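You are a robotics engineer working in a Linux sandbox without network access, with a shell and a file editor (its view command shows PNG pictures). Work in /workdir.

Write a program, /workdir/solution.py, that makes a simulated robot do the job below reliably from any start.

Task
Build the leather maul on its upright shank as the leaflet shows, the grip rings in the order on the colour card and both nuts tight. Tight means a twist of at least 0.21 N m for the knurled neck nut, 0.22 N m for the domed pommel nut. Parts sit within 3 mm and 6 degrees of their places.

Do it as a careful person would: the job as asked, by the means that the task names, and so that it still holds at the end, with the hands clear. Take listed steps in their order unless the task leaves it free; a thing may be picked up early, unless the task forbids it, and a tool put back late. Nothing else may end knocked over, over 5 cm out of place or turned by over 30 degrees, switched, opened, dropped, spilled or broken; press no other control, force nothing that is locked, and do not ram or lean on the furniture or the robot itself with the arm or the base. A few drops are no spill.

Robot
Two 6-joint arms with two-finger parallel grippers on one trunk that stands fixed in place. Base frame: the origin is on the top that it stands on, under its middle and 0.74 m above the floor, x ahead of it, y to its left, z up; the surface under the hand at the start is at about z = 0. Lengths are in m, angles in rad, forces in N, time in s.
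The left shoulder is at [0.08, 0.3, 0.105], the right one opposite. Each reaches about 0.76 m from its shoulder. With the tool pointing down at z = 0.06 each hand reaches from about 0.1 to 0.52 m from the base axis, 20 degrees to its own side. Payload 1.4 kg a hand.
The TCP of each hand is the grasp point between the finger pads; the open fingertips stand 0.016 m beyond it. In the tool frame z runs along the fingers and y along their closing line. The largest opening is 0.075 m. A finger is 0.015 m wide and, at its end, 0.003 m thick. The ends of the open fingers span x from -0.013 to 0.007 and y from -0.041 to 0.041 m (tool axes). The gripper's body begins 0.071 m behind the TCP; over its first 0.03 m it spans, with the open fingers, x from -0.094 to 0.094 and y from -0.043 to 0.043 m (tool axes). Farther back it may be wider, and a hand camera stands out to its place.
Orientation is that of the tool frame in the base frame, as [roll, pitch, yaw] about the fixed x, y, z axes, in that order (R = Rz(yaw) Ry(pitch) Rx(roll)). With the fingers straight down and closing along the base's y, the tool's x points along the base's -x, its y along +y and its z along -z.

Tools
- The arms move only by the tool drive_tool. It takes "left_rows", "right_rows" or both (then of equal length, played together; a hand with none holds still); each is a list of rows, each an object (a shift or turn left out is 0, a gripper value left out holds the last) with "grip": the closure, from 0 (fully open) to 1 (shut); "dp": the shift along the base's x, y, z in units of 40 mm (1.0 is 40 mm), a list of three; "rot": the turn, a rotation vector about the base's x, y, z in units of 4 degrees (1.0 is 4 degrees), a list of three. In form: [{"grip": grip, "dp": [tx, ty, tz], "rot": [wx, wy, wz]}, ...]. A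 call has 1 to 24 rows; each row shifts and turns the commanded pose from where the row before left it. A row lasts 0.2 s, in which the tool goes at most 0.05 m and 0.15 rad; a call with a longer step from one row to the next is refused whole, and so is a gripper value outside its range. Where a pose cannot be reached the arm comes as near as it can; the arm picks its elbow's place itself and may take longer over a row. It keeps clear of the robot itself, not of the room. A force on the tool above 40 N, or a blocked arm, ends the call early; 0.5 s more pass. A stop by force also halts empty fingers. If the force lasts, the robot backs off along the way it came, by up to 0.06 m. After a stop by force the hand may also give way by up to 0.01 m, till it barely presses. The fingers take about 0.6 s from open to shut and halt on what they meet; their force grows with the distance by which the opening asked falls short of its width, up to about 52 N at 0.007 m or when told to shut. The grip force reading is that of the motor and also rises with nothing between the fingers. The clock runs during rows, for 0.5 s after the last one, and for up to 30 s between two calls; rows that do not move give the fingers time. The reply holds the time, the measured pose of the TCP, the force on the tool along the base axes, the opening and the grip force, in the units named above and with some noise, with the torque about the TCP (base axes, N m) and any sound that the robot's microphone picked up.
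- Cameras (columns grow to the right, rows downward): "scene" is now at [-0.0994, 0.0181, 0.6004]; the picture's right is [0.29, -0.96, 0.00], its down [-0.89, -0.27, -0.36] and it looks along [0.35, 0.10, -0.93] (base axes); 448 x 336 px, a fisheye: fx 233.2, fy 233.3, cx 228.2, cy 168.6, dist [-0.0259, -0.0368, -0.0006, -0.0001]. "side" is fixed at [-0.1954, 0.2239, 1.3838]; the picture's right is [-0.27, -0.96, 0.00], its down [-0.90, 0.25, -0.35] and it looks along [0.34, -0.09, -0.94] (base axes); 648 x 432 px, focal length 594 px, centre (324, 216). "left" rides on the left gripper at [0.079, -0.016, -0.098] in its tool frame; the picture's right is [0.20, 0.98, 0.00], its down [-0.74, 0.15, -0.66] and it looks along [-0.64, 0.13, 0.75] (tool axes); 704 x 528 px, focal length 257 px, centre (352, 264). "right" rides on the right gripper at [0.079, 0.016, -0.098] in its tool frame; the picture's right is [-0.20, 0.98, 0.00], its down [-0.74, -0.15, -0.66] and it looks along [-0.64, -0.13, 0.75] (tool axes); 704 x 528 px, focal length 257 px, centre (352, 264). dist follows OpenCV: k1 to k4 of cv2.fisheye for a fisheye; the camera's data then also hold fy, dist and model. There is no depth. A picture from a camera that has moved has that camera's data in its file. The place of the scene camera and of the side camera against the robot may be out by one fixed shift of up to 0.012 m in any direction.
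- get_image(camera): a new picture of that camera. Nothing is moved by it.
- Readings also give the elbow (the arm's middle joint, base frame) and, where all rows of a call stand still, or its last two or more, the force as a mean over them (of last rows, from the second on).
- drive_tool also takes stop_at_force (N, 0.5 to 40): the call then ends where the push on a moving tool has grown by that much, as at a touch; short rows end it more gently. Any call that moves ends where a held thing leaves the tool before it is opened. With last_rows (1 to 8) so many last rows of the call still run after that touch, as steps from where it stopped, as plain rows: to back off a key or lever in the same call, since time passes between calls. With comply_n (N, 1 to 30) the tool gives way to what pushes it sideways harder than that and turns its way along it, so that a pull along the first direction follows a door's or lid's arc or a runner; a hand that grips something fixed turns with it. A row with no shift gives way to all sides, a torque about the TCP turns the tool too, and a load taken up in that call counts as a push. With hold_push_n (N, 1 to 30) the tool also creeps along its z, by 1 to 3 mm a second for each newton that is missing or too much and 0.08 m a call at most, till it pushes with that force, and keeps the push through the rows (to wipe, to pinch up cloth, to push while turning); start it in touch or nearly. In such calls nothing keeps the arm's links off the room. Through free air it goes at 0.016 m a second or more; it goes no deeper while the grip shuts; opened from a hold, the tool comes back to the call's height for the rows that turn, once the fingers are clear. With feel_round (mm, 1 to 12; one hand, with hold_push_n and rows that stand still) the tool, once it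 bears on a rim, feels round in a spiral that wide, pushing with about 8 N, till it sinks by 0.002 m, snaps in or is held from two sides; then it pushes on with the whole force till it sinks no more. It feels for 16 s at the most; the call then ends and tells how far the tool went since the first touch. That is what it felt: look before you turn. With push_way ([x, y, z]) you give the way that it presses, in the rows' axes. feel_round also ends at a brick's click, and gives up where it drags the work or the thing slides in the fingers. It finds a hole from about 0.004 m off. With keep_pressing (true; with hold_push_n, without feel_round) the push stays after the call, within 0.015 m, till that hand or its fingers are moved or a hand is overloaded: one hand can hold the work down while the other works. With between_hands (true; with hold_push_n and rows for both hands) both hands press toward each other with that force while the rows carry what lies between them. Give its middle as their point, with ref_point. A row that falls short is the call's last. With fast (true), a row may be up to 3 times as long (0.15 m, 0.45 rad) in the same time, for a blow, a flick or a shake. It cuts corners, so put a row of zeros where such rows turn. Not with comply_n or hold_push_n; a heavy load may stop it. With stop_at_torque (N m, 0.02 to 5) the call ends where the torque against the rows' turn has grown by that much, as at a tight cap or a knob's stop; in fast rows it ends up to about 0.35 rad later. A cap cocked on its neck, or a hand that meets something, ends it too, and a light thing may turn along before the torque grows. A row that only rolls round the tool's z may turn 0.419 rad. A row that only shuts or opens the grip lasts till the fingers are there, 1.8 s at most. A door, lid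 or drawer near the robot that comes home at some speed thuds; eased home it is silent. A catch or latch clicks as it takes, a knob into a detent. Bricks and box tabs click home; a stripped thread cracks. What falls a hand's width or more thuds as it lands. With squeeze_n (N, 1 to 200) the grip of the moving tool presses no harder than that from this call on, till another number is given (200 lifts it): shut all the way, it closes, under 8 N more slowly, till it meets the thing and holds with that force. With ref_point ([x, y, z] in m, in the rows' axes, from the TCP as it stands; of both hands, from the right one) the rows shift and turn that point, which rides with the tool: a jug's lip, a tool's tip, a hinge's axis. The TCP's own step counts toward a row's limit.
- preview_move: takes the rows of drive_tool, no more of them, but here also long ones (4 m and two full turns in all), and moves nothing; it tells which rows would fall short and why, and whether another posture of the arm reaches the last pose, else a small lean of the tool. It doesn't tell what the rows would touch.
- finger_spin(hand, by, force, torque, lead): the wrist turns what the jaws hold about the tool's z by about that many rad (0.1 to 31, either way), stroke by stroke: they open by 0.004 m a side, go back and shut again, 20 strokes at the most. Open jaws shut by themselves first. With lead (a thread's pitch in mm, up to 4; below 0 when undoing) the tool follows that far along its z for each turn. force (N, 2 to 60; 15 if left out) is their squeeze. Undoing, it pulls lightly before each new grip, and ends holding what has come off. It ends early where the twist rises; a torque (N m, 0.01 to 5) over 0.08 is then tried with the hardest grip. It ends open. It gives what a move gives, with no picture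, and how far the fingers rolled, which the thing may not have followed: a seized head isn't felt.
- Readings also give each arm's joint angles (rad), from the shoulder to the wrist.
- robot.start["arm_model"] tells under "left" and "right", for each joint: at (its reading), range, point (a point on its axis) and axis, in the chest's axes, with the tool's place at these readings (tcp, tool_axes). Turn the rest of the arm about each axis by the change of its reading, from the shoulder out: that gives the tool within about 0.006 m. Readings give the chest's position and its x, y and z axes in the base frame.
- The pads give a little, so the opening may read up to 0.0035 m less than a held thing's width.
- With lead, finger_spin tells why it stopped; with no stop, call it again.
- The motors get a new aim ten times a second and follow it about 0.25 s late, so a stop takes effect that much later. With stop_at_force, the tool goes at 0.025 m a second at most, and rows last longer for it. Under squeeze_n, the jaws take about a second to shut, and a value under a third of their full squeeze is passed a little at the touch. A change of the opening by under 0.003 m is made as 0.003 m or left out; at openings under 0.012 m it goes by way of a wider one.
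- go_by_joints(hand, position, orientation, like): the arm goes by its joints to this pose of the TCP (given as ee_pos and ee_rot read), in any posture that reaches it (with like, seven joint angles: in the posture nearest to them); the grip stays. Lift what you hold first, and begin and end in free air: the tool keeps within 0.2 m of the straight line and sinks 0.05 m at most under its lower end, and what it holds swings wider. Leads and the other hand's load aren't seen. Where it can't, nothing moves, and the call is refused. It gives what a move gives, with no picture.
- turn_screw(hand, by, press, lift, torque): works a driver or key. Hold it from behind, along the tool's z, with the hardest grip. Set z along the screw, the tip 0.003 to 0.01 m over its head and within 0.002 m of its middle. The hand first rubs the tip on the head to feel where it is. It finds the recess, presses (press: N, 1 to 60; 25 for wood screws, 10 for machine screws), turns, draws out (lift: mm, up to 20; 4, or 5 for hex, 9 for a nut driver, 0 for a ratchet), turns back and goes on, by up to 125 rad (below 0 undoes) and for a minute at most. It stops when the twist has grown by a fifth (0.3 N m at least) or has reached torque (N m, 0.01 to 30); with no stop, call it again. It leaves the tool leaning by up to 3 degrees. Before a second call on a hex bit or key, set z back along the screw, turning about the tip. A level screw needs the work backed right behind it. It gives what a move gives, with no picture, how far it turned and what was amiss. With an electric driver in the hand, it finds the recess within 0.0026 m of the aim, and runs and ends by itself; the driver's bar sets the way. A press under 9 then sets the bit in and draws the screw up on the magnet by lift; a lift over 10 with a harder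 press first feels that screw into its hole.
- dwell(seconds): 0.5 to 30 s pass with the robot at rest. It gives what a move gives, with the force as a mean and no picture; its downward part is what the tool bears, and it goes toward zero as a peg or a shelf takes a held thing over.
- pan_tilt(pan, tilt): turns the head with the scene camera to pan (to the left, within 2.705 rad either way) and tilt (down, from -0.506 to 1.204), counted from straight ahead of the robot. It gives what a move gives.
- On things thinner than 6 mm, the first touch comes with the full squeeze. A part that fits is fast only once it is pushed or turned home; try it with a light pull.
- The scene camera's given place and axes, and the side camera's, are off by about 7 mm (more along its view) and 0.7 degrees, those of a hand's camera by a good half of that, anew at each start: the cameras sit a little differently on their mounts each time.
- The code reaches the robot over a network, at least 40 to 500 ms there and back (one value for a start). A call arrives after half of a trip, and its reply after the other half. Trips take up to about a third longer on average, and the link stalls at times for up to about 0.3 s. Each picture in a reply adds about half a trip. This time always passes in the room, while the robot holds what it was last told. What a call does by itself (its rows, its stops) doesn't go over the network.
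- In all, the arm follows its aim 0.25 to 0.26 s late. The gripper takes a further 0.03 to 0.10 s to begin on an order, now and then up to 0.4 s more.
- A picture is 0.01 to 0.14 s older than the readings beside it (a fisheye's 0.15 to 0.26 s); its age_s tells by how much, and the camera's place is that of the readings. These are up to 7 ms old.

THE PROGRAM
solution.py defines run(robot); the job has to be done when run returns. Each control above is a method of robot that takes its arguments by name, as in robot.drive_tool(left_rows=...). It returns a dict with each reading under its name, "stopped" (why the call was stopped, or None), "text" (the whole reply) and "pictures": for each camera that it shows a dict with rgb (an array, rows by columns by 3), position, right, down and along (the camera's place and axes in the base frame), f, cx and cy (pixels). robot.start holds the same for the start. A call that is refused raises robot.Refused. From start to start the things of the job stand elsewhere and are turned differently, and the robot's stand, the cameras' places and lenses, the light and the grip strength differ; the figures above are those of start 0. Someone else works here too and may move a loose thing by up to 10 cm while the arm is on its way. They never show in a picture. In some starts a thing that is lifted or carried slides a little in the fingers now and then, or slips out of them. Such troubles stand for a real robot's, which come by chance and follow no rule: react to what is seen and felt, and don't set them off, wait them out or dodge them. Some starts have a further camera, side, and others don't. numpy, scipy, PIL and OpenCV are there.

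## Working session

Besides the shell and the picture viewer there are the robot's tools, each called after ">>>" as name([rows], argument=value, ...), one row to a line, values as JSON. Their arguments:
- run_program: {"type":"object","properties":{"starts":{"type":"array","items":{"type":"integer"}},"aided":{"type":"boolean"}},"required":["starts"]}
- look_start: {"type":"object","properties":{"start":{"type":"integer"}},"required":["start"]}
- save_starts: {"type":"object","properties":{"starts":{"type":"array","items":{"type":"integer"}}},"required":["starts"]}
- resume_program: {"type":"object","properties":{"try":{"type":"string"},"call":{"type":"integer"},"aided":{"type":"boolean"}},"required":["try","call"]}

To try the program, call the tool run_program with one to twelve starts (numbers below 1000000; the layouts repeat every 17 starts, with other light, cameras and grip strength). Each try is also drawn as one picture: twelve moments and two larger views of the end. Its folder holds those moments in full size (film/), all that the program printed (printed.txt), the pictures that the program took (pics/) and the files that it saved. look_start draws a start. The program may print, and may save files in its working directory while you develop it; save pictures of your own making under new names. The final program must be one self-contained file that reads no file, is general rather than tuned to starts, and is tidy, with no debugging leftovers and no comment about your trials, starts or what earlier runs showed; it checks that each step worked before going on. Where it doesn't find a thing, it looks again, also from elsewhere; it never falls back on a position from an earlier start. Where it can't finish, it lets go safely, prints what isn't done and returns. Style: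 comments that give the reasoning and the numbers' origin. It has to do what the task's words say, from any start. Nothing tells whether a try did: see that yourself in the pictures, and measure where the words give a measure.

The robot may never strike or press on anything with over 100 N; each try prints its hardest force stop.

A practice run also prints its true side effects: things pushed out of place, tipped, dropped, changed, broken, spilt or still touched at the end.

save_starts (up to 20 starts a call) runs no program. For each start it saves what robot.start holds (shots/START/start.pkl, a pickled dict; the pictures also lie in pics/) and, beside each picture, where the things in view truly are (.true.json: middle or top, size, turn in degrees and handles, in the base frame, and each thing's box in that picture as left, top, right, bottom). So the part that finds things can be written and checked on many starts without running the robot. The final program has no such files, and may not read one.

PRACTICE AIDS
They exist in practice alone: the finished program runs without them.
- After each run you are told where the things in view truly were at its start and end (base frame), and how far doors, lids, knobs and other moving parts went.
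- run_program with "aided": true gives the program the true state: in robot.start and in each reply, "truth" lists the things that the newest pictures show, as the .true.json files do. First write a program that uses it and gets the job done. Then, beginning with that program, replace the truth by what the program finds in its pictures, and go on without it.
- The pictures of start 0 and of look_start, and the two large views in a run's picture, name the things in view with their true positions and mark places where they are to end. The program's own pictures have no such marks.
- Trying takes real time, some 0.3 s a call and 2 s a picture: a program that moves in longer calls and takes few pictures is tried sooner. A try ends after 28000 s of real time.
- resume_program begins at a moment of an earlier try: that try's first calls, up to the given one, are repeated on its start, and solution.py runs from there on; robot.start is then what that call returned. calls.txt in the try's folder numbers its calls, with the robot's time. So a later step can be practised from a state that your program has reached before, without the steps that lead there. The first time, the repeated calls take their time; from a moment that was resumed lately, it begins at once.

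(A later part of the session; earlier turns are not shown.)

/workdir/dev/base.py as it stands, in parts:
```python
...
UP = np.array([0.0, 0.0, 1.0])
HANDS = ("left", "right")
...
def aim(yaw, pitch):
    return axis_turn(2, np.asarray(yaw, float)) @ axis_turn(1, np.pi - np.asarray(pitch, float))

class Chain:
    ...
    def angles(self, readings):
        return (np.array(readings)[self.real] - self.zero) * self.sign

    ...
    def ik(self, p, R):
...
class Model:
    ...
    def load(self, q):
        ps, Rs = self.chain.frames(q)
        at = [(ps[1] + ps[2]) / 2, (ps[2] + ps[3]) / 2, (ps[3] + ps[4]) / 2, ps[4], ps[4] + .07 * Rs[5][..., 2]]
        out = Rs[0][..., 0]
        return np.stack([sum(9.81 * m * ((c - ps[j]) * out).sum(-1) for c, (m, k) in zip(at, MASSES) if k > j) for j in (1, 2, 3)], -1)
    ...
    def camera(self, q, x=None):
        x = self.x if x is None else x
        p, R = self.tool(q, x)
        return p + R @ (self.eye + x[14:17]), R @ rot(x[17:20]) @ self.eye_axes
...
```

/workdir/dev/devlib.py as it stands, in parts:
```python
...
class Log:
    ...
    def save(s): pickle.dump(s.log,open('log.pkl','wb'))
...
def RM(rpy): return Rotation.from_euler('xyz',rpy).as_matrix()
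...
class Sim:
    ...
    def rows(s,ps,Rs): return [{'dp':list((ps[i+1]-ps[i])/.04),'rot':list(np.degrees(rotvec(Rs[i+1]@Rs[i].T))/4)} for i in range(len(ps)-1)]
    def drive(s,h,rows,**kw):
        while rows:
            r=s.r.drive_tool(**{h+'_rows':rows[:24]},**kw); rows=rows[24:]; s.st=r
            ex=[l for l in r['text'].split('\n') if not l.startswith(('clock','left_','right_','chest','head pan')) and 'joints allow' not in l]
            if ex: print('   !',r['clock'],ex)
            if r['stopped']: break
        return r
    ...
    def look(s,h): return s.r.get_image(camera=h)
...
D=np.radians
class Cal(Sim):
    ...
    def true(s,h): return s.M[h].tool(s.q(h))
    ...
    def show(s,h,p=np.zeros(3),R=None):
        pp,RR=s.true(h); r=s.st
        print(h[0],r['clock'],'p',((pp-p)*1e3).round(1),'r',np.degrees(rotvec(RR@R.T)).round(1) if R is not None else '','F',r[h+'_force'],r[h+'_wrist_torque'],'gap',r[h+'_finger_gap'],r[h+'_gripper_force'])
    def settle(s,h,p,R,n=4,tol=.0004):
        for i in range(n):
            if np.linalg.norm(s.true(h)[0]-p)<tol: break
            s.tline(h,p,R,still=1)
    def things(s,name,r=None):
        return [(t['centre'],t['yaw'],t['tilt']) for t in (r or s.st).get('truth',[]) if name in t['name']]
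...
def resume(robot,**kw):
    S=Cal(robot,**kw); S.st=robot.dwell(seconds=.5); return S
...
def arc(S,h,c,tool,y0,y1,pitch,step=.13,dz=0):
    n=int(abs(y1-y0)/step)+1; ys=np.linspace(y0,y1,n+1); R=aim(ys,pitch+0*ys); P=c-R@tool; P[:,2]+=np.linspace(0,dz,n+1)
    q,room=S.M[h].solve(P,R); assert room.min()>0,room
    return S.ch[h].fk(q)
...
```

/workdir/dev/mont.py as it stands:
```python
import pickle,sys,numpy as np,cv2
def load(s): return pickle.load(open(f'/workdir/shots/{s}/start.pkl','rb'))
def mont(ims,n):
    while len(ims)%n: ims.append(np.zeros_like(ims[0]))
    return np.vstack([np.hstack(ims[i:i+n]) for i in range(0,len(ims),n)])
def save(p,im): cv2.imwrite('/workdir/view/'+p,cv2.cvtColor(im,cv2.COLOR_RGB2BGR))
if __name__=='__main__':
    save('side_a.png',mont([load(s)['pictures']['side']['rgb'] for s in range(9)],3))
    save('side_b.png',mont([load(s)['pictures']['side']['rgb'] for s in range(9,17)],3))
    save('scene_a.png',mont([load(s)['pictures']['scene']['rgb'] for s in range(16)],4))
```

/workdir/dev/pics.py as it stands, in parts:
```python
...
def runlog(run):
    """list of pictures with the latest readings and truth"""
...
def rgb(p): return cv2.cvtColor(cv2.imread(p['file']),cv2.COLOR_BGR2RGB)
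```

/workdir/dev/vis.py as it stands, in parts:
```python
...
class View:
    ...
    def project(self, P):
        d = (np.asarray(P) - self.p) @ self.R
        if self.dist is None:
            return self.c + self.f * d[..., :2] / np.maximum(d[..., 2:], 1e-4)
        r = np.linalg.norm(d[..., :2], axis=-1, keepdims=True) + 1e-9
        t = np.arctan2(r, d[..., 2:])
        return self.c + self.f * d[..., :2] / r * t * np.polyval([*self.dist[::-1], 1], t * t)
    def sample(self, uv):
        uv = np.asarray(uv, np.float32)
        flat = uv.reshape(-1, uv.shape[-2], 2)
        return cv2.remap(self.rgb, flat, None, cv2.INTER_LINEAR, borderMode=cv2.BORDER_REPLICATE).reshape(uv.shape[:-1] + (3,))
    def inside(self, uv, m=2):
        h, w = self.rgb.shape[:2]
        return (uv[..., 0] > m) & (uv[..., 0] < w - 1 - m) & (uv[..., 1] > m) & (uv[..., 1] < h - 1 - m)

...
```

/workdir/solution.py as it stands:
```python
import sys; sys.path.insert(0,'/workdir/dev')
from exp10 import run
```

View /workdir/start0/pics/000_scene.png

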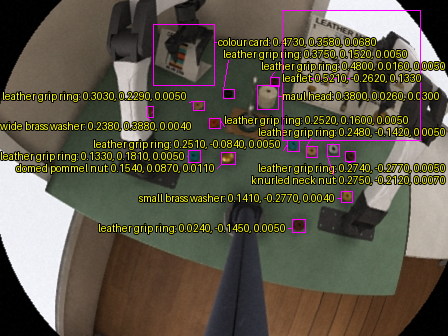

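View /workdir/view/lay.png

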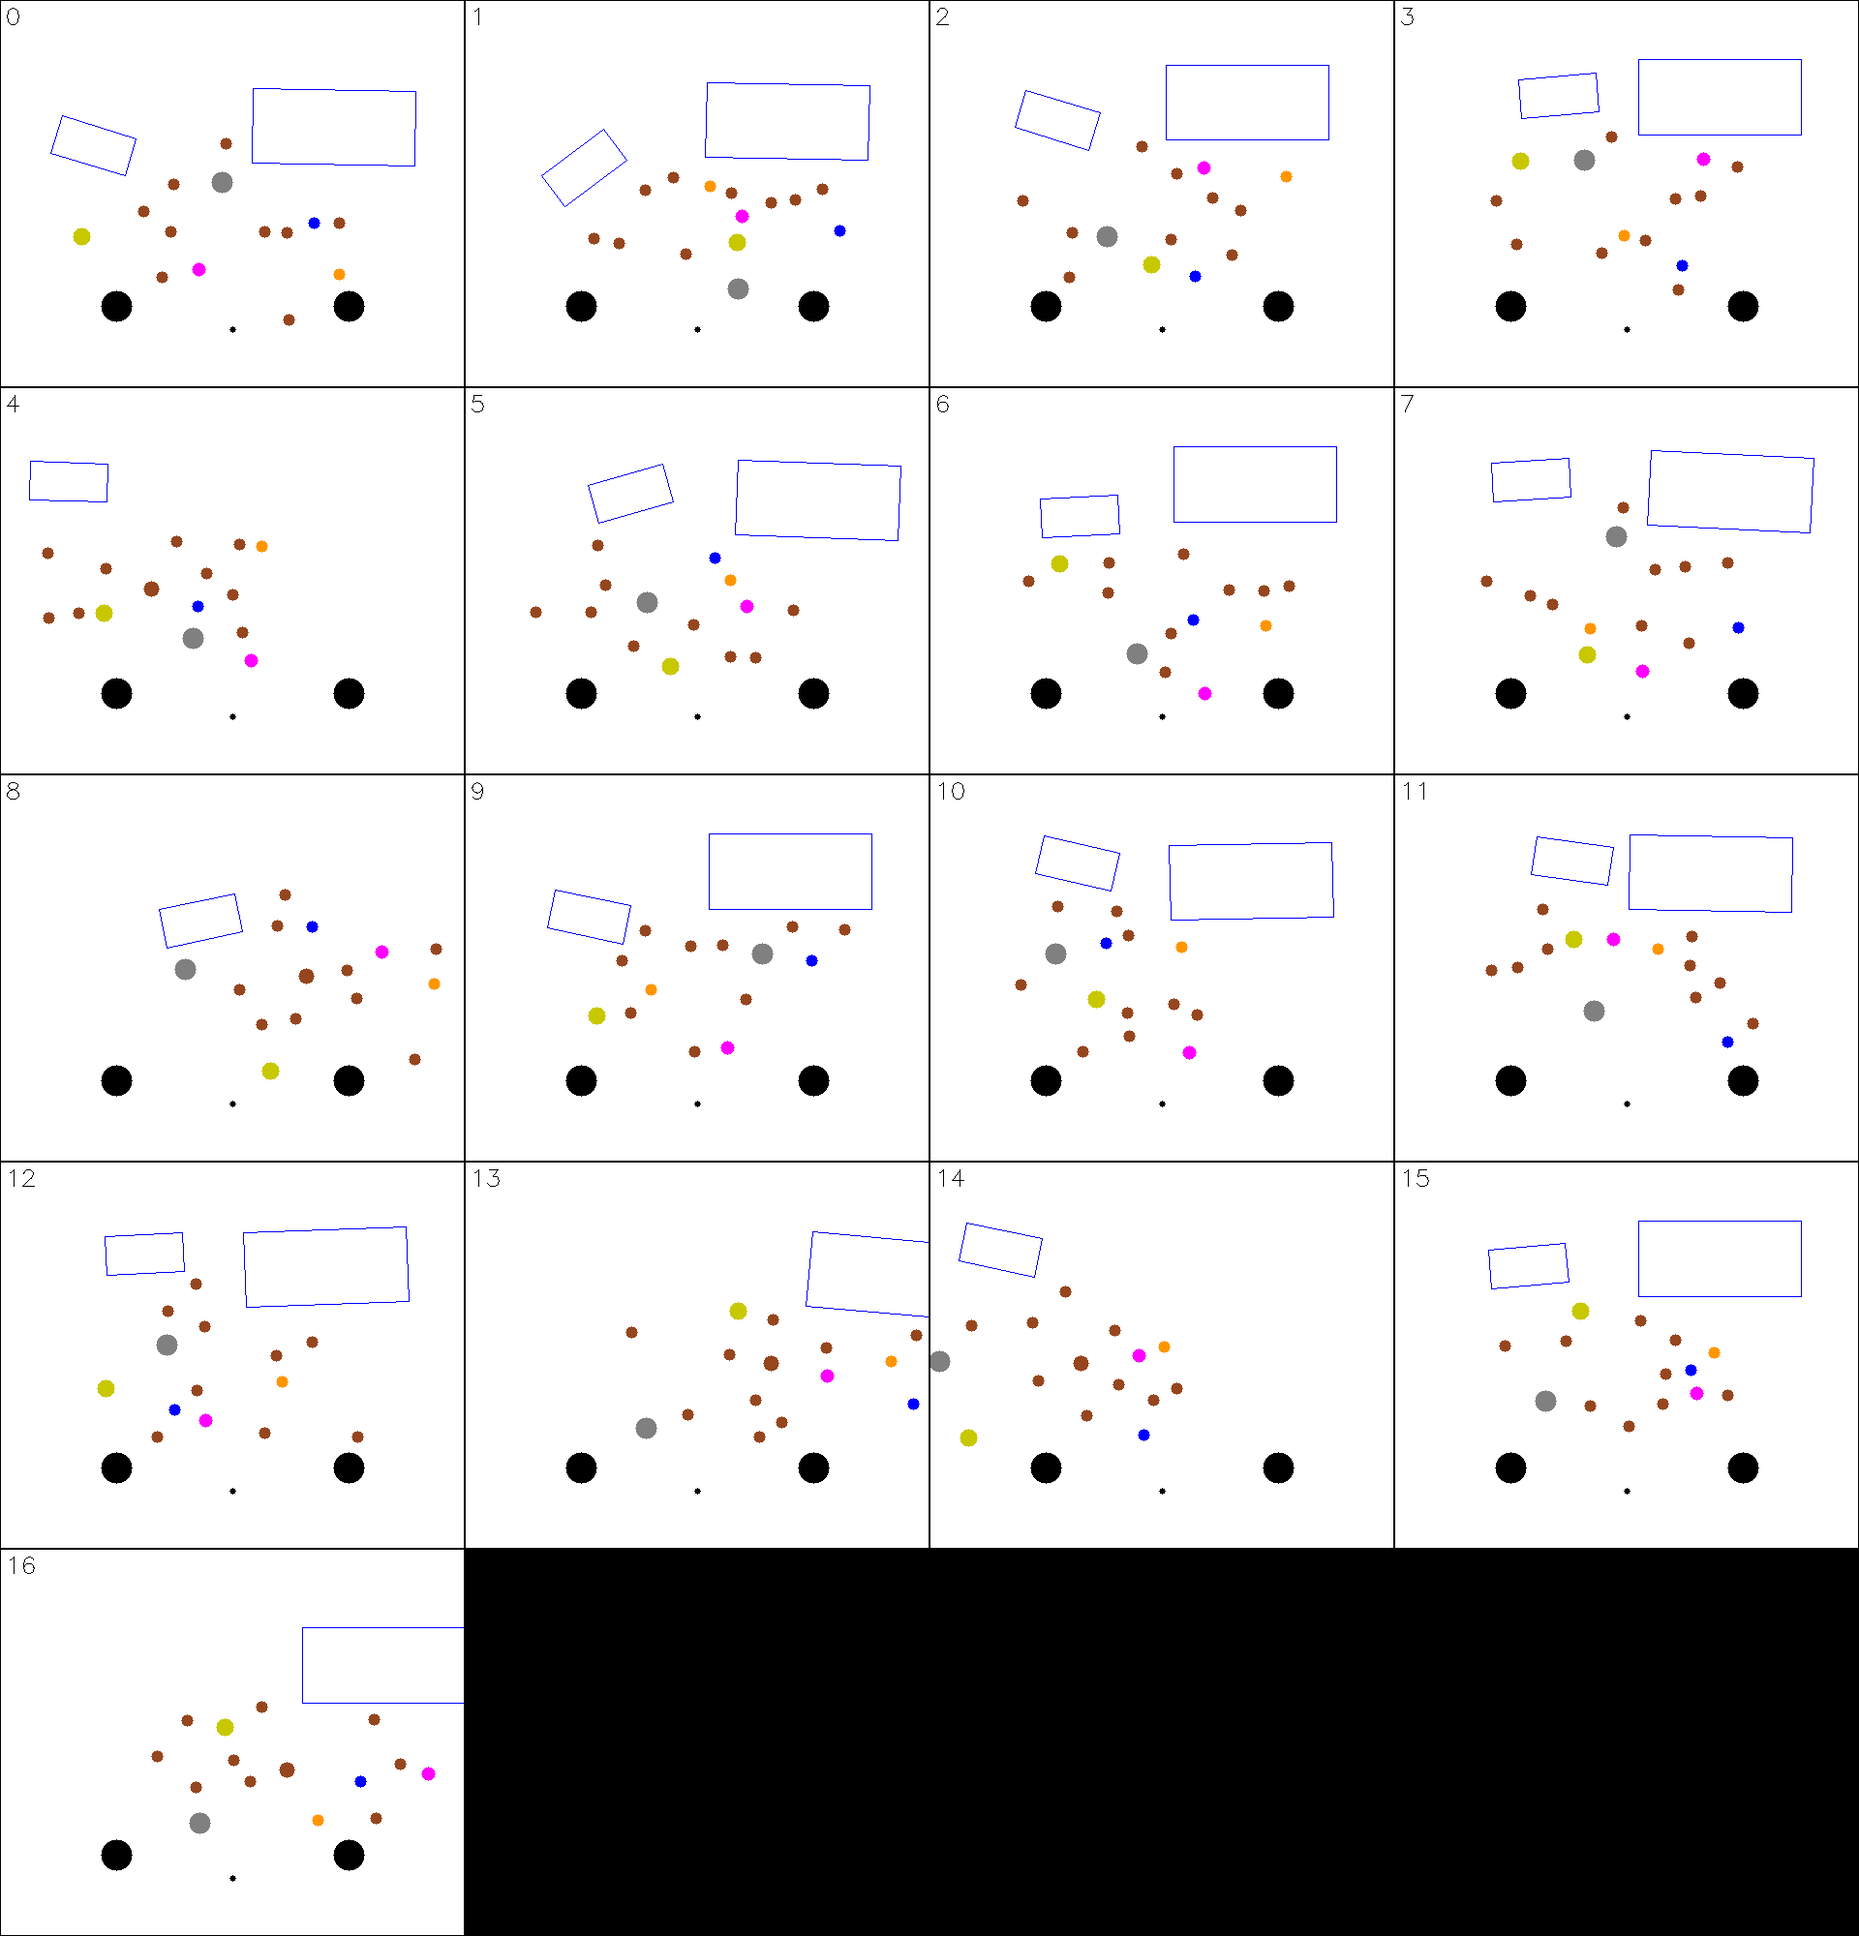

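```bash
cd /workdir; cat > dev/exp11.py <<'EOF'
from devlib import *
@logged
def run(robot):
    S=resume(robot,head=(9,9.)); sh=S.show; S.show=lambda *a:0
    h='right'; p,R=S.true(h); t=S.things('pommel',S.look(h)); print(t,S.things('shank',S.look(h)))
    held=R.T@(np.array(t[0][0])-p); print('held',held*1e3)
    c=np.array([.33,.01,.226]); R=aim(D(79),D(30))
    ps,Rs=arc(S,h,c,held,D(49),D(79),D(30)); S.drive(h,S.rows(ps,Rs)); S.settle(h,c-R@held,R,6,.0008); print(S.things('pommel',S.look(h)))
    S.show=sh
    for i in range(5):
        S.drive(h,[{'dp':[0,0,-.04]}]*2); S.show(h,c-R@held,R); print(S.things('pommel',S.look(h)))
    S.look('left')
    c[2]=.217
    for a,b in((79,59),(59,39),(39,19)):
        ps,Rs=arc(S,h,c,held,D(a),D(b),D(30)); S.drive(h,S.rows(ps,Rs)); R=aim(D(b),D(30)); S.show(h,c-R@held,R); print(S.things('pommel',S.look(h)))
    S.look('left')
    for i in range(4):
        S.drive(h,[{'dp':[0,0,.04]}]*2); S.show(h,c-R@held,R); print(S.things('pommel',S.look(h)),S.things('shank',S.look(h)))
EOF
sed -i 's/exp10/exp11/' solution.py; cat solution.py
```

```text
import sys; sys.path.insert(0,'/workdir/dev')
from exp11 import run
```

>>> resume_program(try="runs/014_start3", call=450, aided=true)

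```text
start 3: the program ran to its end; ended at 824 s after 41 calls; force stops 0; side effects: maul pommel is still touched; picture: runs/015_start3/film.png
truly, at the start (base frame, m): maul head middle [0.437, 0.109, 0.03], turned -86.0 degrees; wide brass washer middle [0.434, 0.273, 0.004], turned 121.0 degrees; leather grip ring middle [0.345, -0.192, 0.005], turned -80.0 degrees; leather grip ring middle [0.219, 0.285, 0.005], turned -69.0 degrees; leather grip ring middle [0.336, -0.126, 0.005], turned -22.0 degrees; leather grip ring middle [0.229, -0.048, 0.005], turned -139.0 degrees; leather grip ring middle [0.331, 0.337, 0.005], turned 38.0 degrees; leather grip ring middle [0.101, -0.133, 0.005], turned -145.0 degrees; leather grip ring middle [0.496, 0.04, 0.005], turned 71.0 degrees; leather grip ring middle [0.418, -0.286, 0.005], turned -34.0 degrees; leather grip ring middle [0.196, 0.063, 0.005], turned 82.0 degrees; small brass washer middle [0.241, 0.007, 0.004], turned 3.0 degrees; knurled neck nut middle [0.164, -0.143, 0.007], turned -163.0 degrees; domed pommel nut middle [0.439, -0.199, 0.011], turned 19.0 degrees; leaflet middle [0.599, -0.24, 0.133], turned -90.0 degrees; colour card middle [0.603, 0.175, 0.068], turned -85.0 degrees
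truly, at the end (base frame, m): maul head middle [0.33, 0.01, 0.05], turned -111.0 degrees; wide brass washer middle [0.33, 0.01, 0.084], turned 73.0 degrees; leather grip ring middle [0.33, 0.011, 0.107], turned -51.0 degrees; leather grip ring middle [0.219, 0.285, 0.005], turned -69.0 degrees; leather grip ring middle [0.336, -0.126, 0.005], turned -22.0 degrees; leather grip ring middle [0.229, -0.048, 0.005], turned -139.0 degrees; leather grip ring middle [0.331, 0.337, 0.005], turned 38.0 degrees; leather grip ring middle [0.101, -0.133, 0.005], turned -145.0 degrees; leather grip ring middle [0.496, 0.04, 0.005], turned 71.0 degrees; leather grip ring middle [0.418, -0.286, 0.005], turned -34.0 degrees; leather grip ring middle [0.196, 0.063, 0.005], turned 82.0 degrees; small brass washer middle [0.241, 0.007, 0.004], turned 3.0 degrees; knurled neck nut middle [0.33, 0.011, 0.095], turned -148.0 degrees; domed pommel nut middle [0.33, 0.012, 0.218], turned 24.0 degrees; maul shank middle [0.33, 0.011, 0.11], turned -91.0 degrees; colour card middle [0.603, 0.175, 0.068], turned -85.0 degrees
[([0.328, 0.01, 0.229], 53.0, 0)] [([0.33, 0.01, 0.11], -91.0, 0)]
held [-2.46  1.32  5.8 ]
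[([0.331, 0.01, 0.225], 83.0, 0)]
r 793.9 p [-0.1 -0.5 -6.2] r [-0.4  0.5 -0.2] F [2.5, 2.0, -0.8] [-0.05, 0.05, -0.01] gap 0.0353 26.3
[([0.331, 0.01, 0.22], 83.0, 1)]
r 796.0 p [-0.8 -0.7 -7.6] r [-0.3  0.4 -0.2] F [1.0, 0.9, 1.5] [-0.12, -0.01, -0.03] gap 0.0353 26.5
[([0.33, 0.01, 0.218], 83.0, 0)]
r 798.1 p [-1.4 -0.2 -7.7] r [ 0.3  0.1 -0.2] F [0.7, 0.2, 3.3] [-0.04, 0.16, -0.02] gap 0.0353 26.6
[([0.33, 0.01, 0.218], 83.0, 0)]
r 800.1 p [-0.9 -0.6 -7.9] r [ 0.5 -0.1 -0.2] F [0.7, -0.1, 2.3] [-0.04, 0.14, -0.03] gap 0.0353 26.1
[([0.329, 0.01, 0.218], 83.0, 0)]
r 802.5 p [-1.   0.1 -8.1] r [ 0.8 -0.2 -0.1] F [1.5, -0.4, 4.4] [-0.02, 0.19, 0.02] gap 0.0356 27.4
[([0.33, 0.011, 0.218], 83.0, 0)]
r 805.6 p [-1.5  1.3  1.1] r [ 0.7 -0.8  0.5] F [2.5, 1.0, 4.1] [0.02, 0.11, 0.05] gap 0.0356 26.6
[([0.33, 0.011, 0.218], 64.0, 0)]
r 807.9 p [-1.1  0.8  0.6] r [ 0.7 -1.1  0.7] F [-0.4, -1.1, -0.6] [0.1, 0.04, 0.06] gap 0.0356 26.4
[([0.33, 0.01, 0.218], 44.0, 0)]
r 810.4 p [-1.   1.4  0.9] r [ 0.3 -1.   0.6] F [1.1, 0.7, 2.6] [0.0, 0.03, 0.07] gap 0.0356 26.8
[([0.33, 0.01, 0.218], 24.0, 0)]
r 813.2 p [0.2 1.2 0.6] r [ 0.  -0.8  0.5] F [-0.5, -1.9, -0.8] [0.1, -0.01, 0.01] gap 0.0356 26.4
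[([0.33, 0.011, 0.218], 24.0, 0)] [([0.33, 0.01, 0.11], -91.0, 0)]
r 816.0 p [0.3 1.6 0.7] r [-0.3 -0.4  0.4] F [-0.5, -1.0, -2.0] [0.06, 0.01, 0.0] gap 0.0356 27.1
[([0.33, 0.011, 0.218], 24.0, 0)] [([0.33, 0.011, 0.11], -91.0, 0)]
r 818.9 p [-1.   2.1  1. ] r [-0.6  0.1  0.2] F [-1.2, -2.3, -4.6] [0.15, -0.03, 0.05] gap 0.0356 26.3
[([0.33, 0.011, 0.218], 24.0, 0)] [([0.33, 0.01, 0.11], -91.0, 0)]
r 821.8 p [-0.5  2.3  1. ] r [-0.7  0.2  0.1] F [0.0, -0.2, -3.9] [0.12, 0.01, -0.02] gap 0.0356 27.0
[([0.33, 0.011, 0.218], 24.0, 0)] [([0.33, 0.011, 0.11], -91.0, 0)]
```

```bash
cd /workdir
cd dev; export OMP_NUM_THREADS=1; python3 - <<'EOF'
from pics import *
log,P=runlog('015')
print([(i,p['cam']) for i,p in enumerate(P)])
ims=[]
for i in (2,8):
    im=rgb(P[i])[::-1,::-1]; ims.append((255*(im/255.)**.7).astype(np.uint8))
log,P=runlog('004')
for i in (3,30):
    im=rgb(P[i])[::-1,::-1]; ims.append((255*(im/255.)**.7).astype(np.uint8))
save('a.png',mont(ims,2))
EOF
```

```text
[(0, 'right'), (1, 'right'), (2, 'right'), (3, 'right'), (4, 'right'), (5, 'right'), (6, 'right'), (7, 'right'), (8, 'left'), (9, 'right'), (10, 'right'), (11, 'right'), (12, 'left'), (13, 'right'), (14, 'right'), (15, 'right'), (16, 'right'), (17, 'right'), (18, 'right'), (19, 'right'), (20, 'right')]
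```

View /workdir/view/a.png

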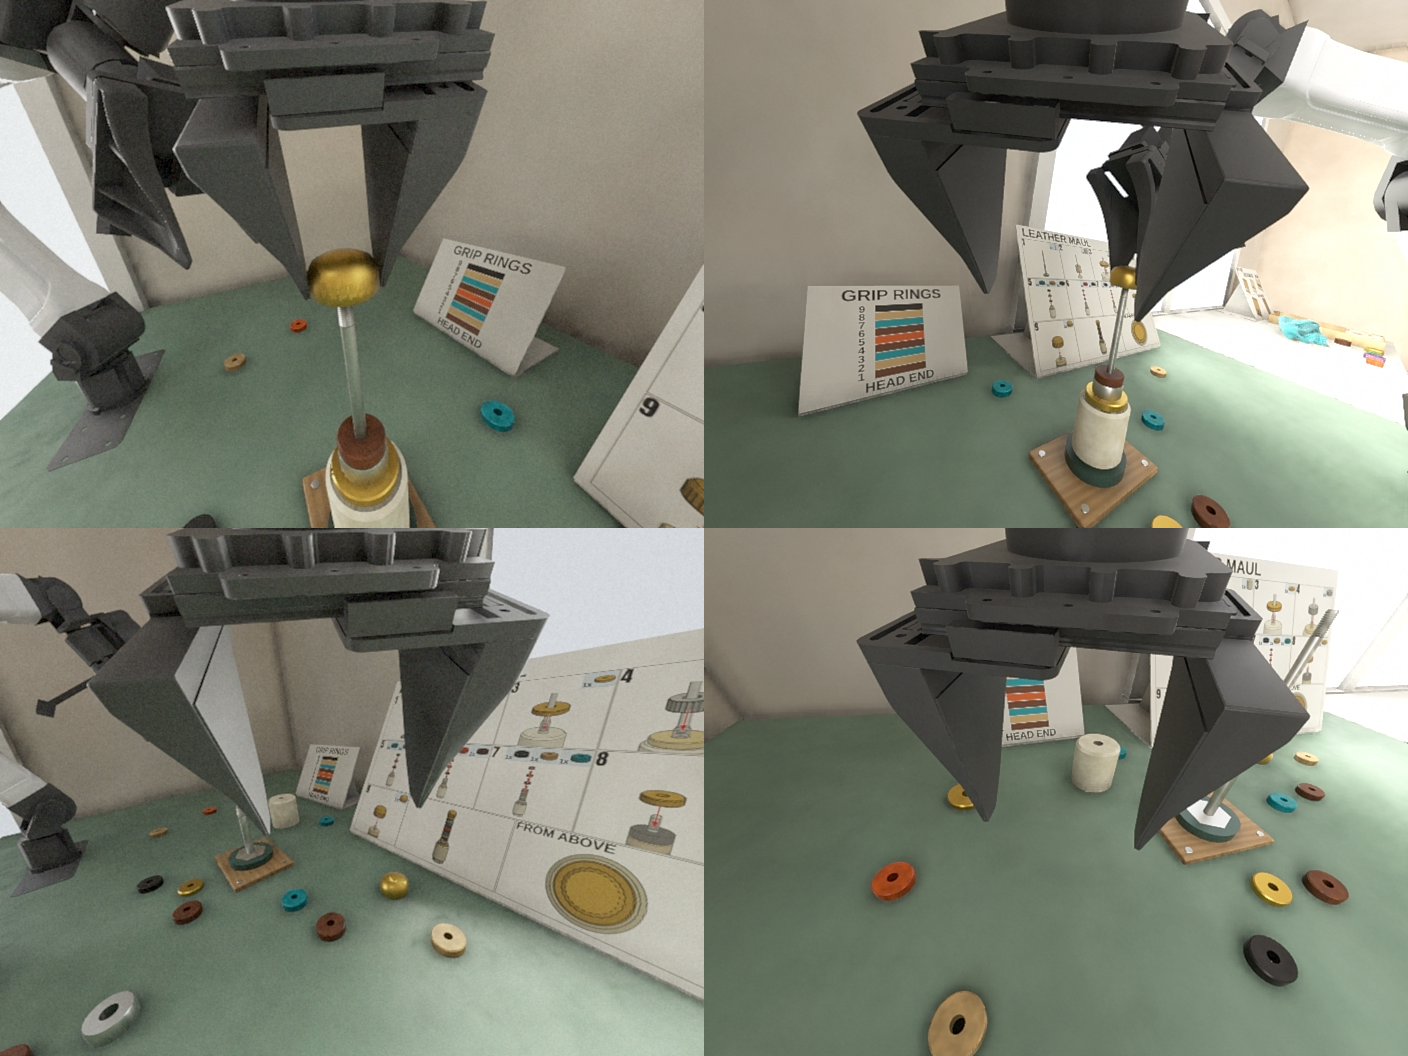

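```bash
cd /workdir/dev; export OMP_NUM_THREADS=1; python3 - <<'EOF'
from pics import *
from base import *
np.set_printoptions(precision=4,suppress=True,linewidth=170)
log,P=runlog('004')
p=P[3]; print({k:v for k,v in p.items() if k not in('st','truth')})
s=load(0); print({k:v for k,v in s['pictures']['scene'].items() if k!='rgb'}); print([k for k in s])
for h in HANDS:
    c=Chain(s,h); print(c.foot,c.links,np.degrees(c.limits),c.angles(s[h+'_joint angles']), c.ik(np.array(s[h+'_ee_pos']),Rotation.from_euler('xyz',s[h+'_ee_rot']).as_matrix()))
for i in range(17):
    s=load(i); c=s['pictures']['scene']; print(i,s['left_ee_pos'],s['right_ee_pos'],s['head pan, tilt'],np.array(c['position']),round(c['f']),[round(s['pictures'][h]['f']) for h in HANDS],s['pictures']['left']['rgb'].shape,Chain(s,'left').foot[:2])
EOF
```

```text
{'position': array([ 0.2455, -0.3889,  0.2307]), 'right': array([-0.8025,  0.5869,  0.1083]), 'down': array([0.2835, 0.2151, 0.9345]), 'along': array([ 0.5252,  0.7806, -0.339 ]), 'f': 257.3, 'cx': 352.0, 'cy': 264.0, 'age_s': 0.034, 'cam': 'right', 'file': '/workdir/runs/004_start3/pics/013_right.png'}
{'position': array([-0.0994,  0.0181,  0.6004]), 'right': array([ 0.286 , -0.9582,  0.    ]), 'down': array([-0.8931, -0.2666, -0.3624]), 'along': array([ 0.3472,  0.1036, -0.932 ]), 'f': 233.2, 'cx': 228.2, 'cy': 168.6, 'fy': 233.3, 'dist': array([-0.0259, -0.0368, -0.0006, -0.0001]), 'model': 'fisheye', 'age_s': 0.191}
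['stopped', 'text', 'clock', 'left_ee_pos', 'left_ee_rot', 'left_force', 'left_wrist_torque', 'left_finger_gap', 'left_gripper_force', 'left_joint angles', 'left_elbow', 'right_ee_pos', 'right_ee_rot', 'right_force', 'right_wrist_torque', 'right_finger_gap', 'right_gripper_force', 'right_joint angles', 'right_elbow', 'chest position', 'chest axes', 'head pan, tilt', 'pictures', 'arm_model']
[0.0599 0.3001 0.    ] [[ 0.02    0.      0.1051]
 [-0.      0.      0.264 ]
 [-0.06    0.      0.2451]
 [ 0.0001  0.      0.074 ]
 [ 0.      0.      0.    ]
 [ 0.044   0.      0.1663]] [[-173.      148.0002]
 [ -88.      118.0001]
 [   2.0002  175.0002]
 [ -88.       88.    ]
 [ -88.0002   87.9998]
 [-118.0001  118.0001]] [-0.007   0.45    1.361   1.349   0.0048 -0.007 ] (array([-0.0066,  0.4509,  1.3612,  1.3504,  0.0057, -0.007 ]), np.float64(0.18551589291551118))
[ 0.0599 -0.2999  0.    ] [[ 0.02    0.      0.1051]
 [-0.      0.      0.264 ]
 [-0.0601  0.      0.245 ]
 [-0.      0.      0.074 ]
 [ 0.      0.      0.    ]
 [ 0.0441  0.      0.1663]] [[-148.0002  173.    ]
 [ -88.      118.0001]
 [   2.0002  175.0002]
 [ -88.       88.    ]
 [ -87.9998   88.0002]
 [-118.0001  118.0001]] [ 0.007   0.466   1.288   1.417  -0.0048  0.007 ] (array([ 0.0059,  0.4655,  1.2908,  1.4142, -0.0058,  0.0075]), np.float64(0.12164140479922625))
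0 [0.3982, 0.2966, 0.1031] [0.3993, -0.2966, 0.1159] [0.29, 1.201] [-0.0994  0.0181  0.6004] 233 [257, 257] (528, 704, 3) [0.0599 0.3001]
1 [0.306, 0.2966, 0.1182] [0.3979, -0.2967, 0.1179] [0.293, 0.942] [-0.0787  0.0245  0.6195] 233 [257, 257] (528, 704, 3) [0.06 0.3 ]
2 [0.3976, 0.2965, 0.1072] [0.398, -0.297, 0.1174] [-0.337, 1.031] [-0.0863 -0.0259  0.6124] 233 [257, 257] (528, 704, 3) [0.06 0.3 ]
3 [0.3972, 0.2963, 0.1031] [0.3978, -0.2973, 0.1248] [0.264, 1.063] [-0.0871  0.0196  0.6099] 233 [257, 257] (528, 704, 3) [0.06 0.3 ]
4 [0.3964, 0.2966, 0.1091] [0.3982, -0.297, 0.1172] [0.106, 1.019] [-0.0815  0.0085  0.6133] 233 [257, 257] (528, 704, 3) [0.0602 0.3001]
5 [0.397, 0.2964, 0.1113] [0.3951, -0.2971, 0.1204] [0.412, 0.822] [-0.0745  0.0373  0.6303] 233 [257, 257] (528, 704, 3) [0.0602 0.2999]
6 [0.3983, 0.2969, 0.1096] [0.3976, -0.2969, 0.1177] [0.096, 0.84] [-0.0683  0.0087  0.6287] 233 [257, 257] (528, 704, 3) [0.06 0.3 ]
7 [0.3971, 0.2967, 0.117] [0.3981, -0.2968, 0.1247] [-0.316, 1.185] [-0.0986 -0.0201  0.6013] 233 [257, 257] (528, 704, 3) [0.06   0.2999]
8 [0.3963, 0.2966, 0.11] [0.3969, -0.2966, 0.1182] [-0.539, 0.993] [-0.0904 -0.0417  0.6154] 233 [257, 257] (528, 704, 3) [0.0599 0.2999]
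9 [0.3965, 0.2971, 0.1106] [0.397, -0.2968, 0.1186] [-0.168, 1.201] [-0.0976 -0.0106  0.6004] 233 [257, 257] (528, 704, 3) [0.0598 0.2999]
10 [0.3946, 0.297, 0.1112] [0.396, -0.2966, 0.1193] [0.635, 1.201] [-0.1091  0.0375  0.6004] 233 [257, 257] (528, 704, 3) [0.0601 0.2999]
11 [0.396, 0.297, 0.11] [0.3981, -0.2962, 0.1178] [-0.298, 1.014] [-0.084  -0.0233  0.6137] 233 [257, 257] (528, 704, 3) [0.06 0.3 ]
12 [0.3969, 0.2966, 0.1103] [0.3973, -0.2966, 0.1182] [0.318, 0.71] [-0.0652  0.0312  0.641 ] 233 [257, 257] (528, 704, 3) [0.0601 0.3003]
13 [0.3984, 0.2968, 0.1093] [0.3979, -0.2964, 0.1179] [-0.119, 0.99] [-0.0792 -0.0097  0.6156] 233 [257, 257] (528, 704, 3) [0.06   0.3001]
14 [0.3981, 0.2966, 0.1077] [0.3972, -0.2971, 0.1188] [0.689, 1.159] [-0.1083  0.0426  0.603 ] 233 [257, 257] (528, 704, 3) [0.0601 0.3   ]
15 [0.3981, 0.2966, 0.1096] [0.398, -0.2968, 0.1179] [0.358, 0.709] [-0.0664  0.035   0.6414] 233 [257, 257] (528, 704, 3) [0.06 0.3 ]
16 [0.3959, 0.2967, 0.1186] [0.3994, -0.2971, 0.1256] [0.005, 0.733] [-0.0614  0.0004  0.6389] 233 [257, 257] (528, 704, 3) [0.06   0.2997]
```

```bash
cd /workdir/dev; export OMP_NUM_THREADS=1; python3 - <<'EOF'
from mont import *
ims=[cv2.resize(load(s)['pictures']['scene']['rgb'],None,fx=1.25,fy=1.25,interpolation=cv2.INTER_CUBIC) for s in (1,4,8,10,13,16)]
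save('a.png',mont(ims,3))
EOF
```

```text
(no output)
```

View /workdir/view/a.png

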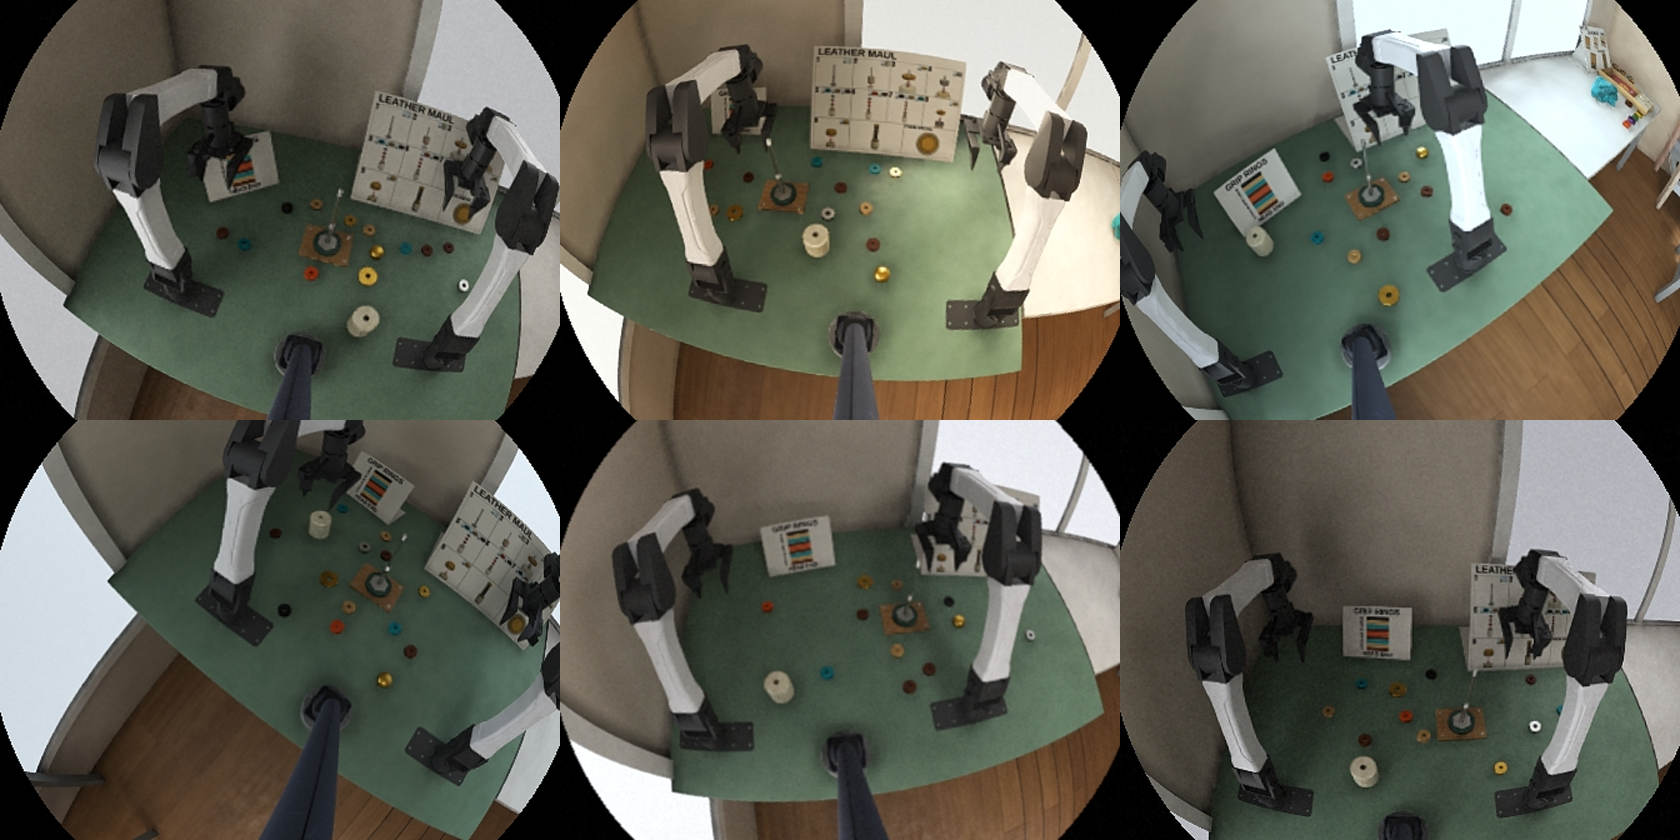

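```bash
cd /workdir/dev; export OMP_NUM_THREADS=1; cat > geo1.py <<'EOF'
from pics import *
from vis import *
from devlib import RM
X,start=pickle.load(open('x3.pkl','rb')); M={h:Model(start,h) for h in HANDS}
for h in HANDS: M[h].x=X[h]
def view(p):
    v=View(p,rgb(p)); h=p['cam']
    if h in HANDS:
        q=M[h].chain.ik(np.array(p['st'][h+'_ee_pos']),RM(p['st'][h+'_ee_rot']))[0]; v.p,v.R=M[h].camera(q)
    return v
def plane(v,o,eu,ev,nu,nv,res,grid=.02):
    U,V=np.meshgrid((np.arange(nu)-nu/2)*res,(nv/2-np.arange(nv))*res)
    im=v.sample(v.project(o+U[...,None]*eu+V[...,None]*ev)); im=(255*(im/255)**.7).astype(np.uint8)
    g=(abs((U+grid/2)%grid-grid/2)<res*1.01)&(abs((V+grid/2)%grid-grid/2)<res*1.01); im[g]=(255,0,255)
    return im
if __name__=='__main__':
  log,P=runlog('004'); V=[view(p) for p in P if p['cam'] in HANDS]
  ex,ey=np.eye(3)[:2]
  def best(pt,n=2):
    c=[(np.linalg.norm(v.p-pt),i) for i,v in enumerate(V) if v.inside(v.project(pt),60) and (pt-v.p)@v.R[:,2]>0 and v.project(pt)[1]<200]
    return [i for _,i in sorted(c)[:n]]
  ims=[]
  i=best(np.array([.33,.01,.01]),2); print(i)
  ims+= [plane(V[i[0]],np.array([.33,.01,.008]),-ey,ex,480,480,.0003,.01),plane(V[i[0]],np.array([.33,.01,.02]),-ey,ex,480,480,.0003,.01)]
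  i=best(np.array([.06,.3,0]),1); print(i)
  ims+= [plane(V[i[0]],np.array([.06,.3,0]),-ey,ex,480,480,.0006)]
  log,P=runlog('015'); v=view(P[8]); v2=view(P[2])
  a=np.radians(-85); u=np.array([np.cos(a),np.sin(a),0]); w=np.array([-u[1],u[0],0])
  for lean,vv in ((20,v),(20,v2)):
    up=UP*np.cos(np.radians(lean))+w*np.sin(np.radians(lean))
    ims.append(plane(vv,np.array([.603,.175,0])-.05*w+.07*up,u,up,480,480,.0005,.01))
  log,P=runlog('004'); u=-ey; w=ex; up=UP*np.cos(np.radians(lean))+w*np.sin(np.radians(lean))
  ims.append(plane(view(P[3]),np.array([.599,-.24,0])-.096*w+.14*up,u,up,480,480,.001,.02))
  save('a.png',mont(ims,3))
EOF
python3 geo1.py
```

```text
[2, 28]
[14]
```

View /workdir/view/a.png

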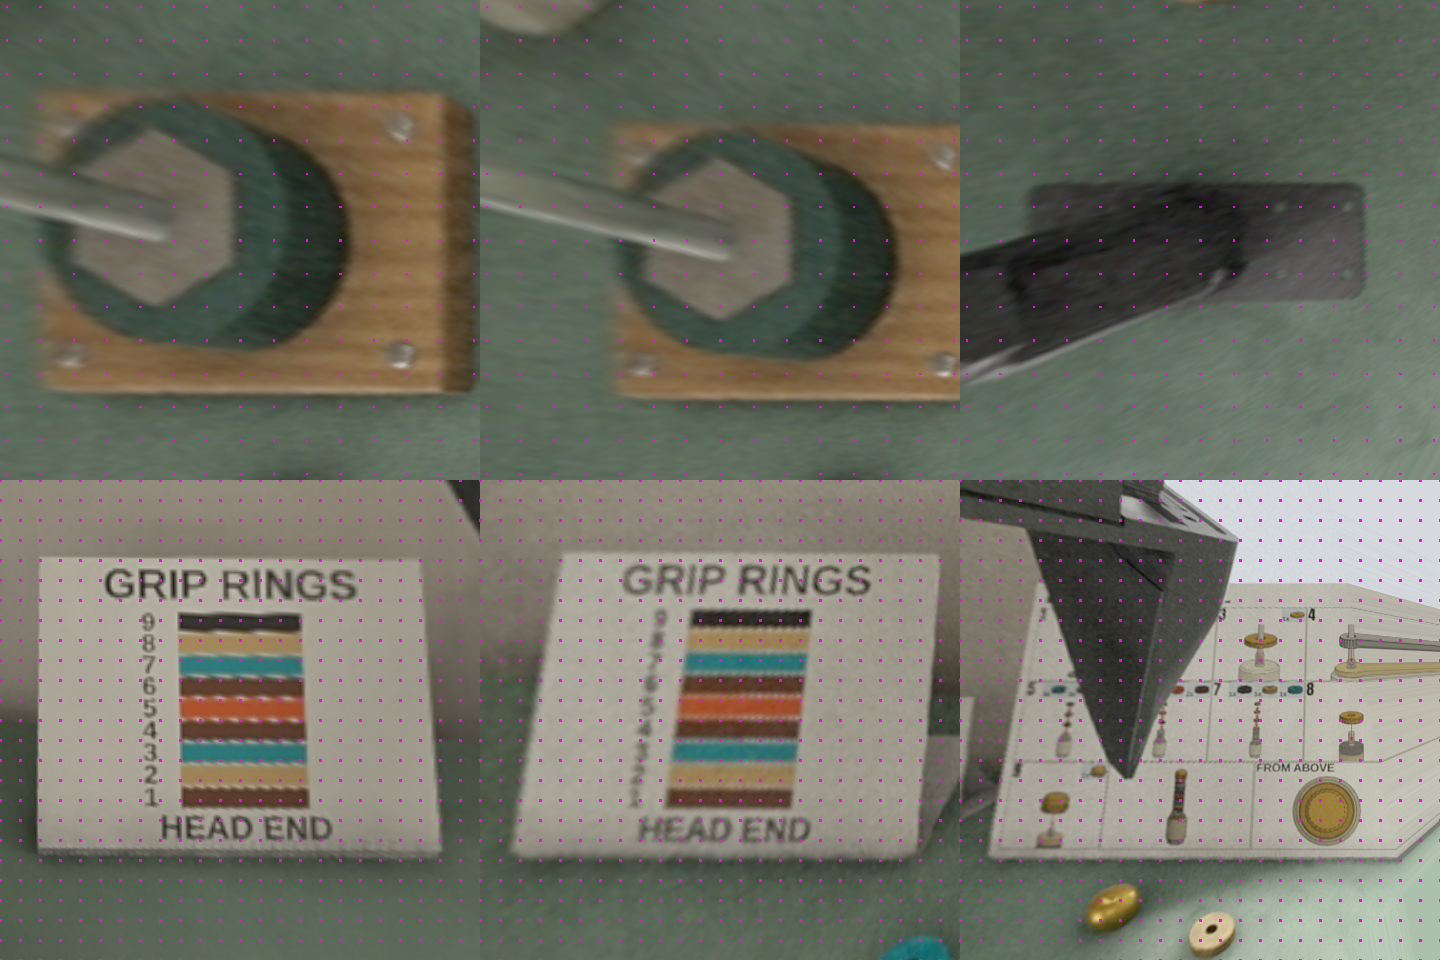

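```bash
cd /workdir/dev; export OMP_NUM_THREADS=1; cat > geo2.py <<'EOF'
from geo1 import *
ims=[]; log,P=runlog('015'); v=view(P[8]); v2=view(P[2]); log,P4=runlog('004'); V=[view(p) for p in P4 if p['cam'] in HANDS]
ex,ey=np.eye(3)[:2]
c=np.array([.599,-.24,.13]); 
sc=sorted([(np.linalg.norm(x.project(c)-[352,120]),i) for i,x in enumerate(V) if (c-x.p)@x.R[:,2]>0]); print(sc[:3])
for lean in (30,35):
    a=np.radians(-85); u=np.array([np.cos(a),np.sin(a),0]); w=np.array([-u[1],u[0],0])
    for vv in (v,v2):
        up=UP*np.cos(np.radians(lean))+w*np.sin(np.radians(lean))
        ims.append(plane(vv,np.array([.603,.175,0])-.05*w+.08*up,u,up,480,400,.0005,.01))
    u=-ey; w=ex; up=UP*np.cos(np.radians(lean))+w*np.sin(np.radians(lean))
    ims.append(plane(v,np.array([.599,-.24,0])-.096*w+.16*up,u,up,480,400,.001,.02))
save('a.png',mont(ims,3))
EOF
python3 geo2.py
```

```text
[(np.float64(217.9048141915149), 4), (np.float64(218.4050949784973), 3), (np.float64(235.8056759977676), 39)]
```

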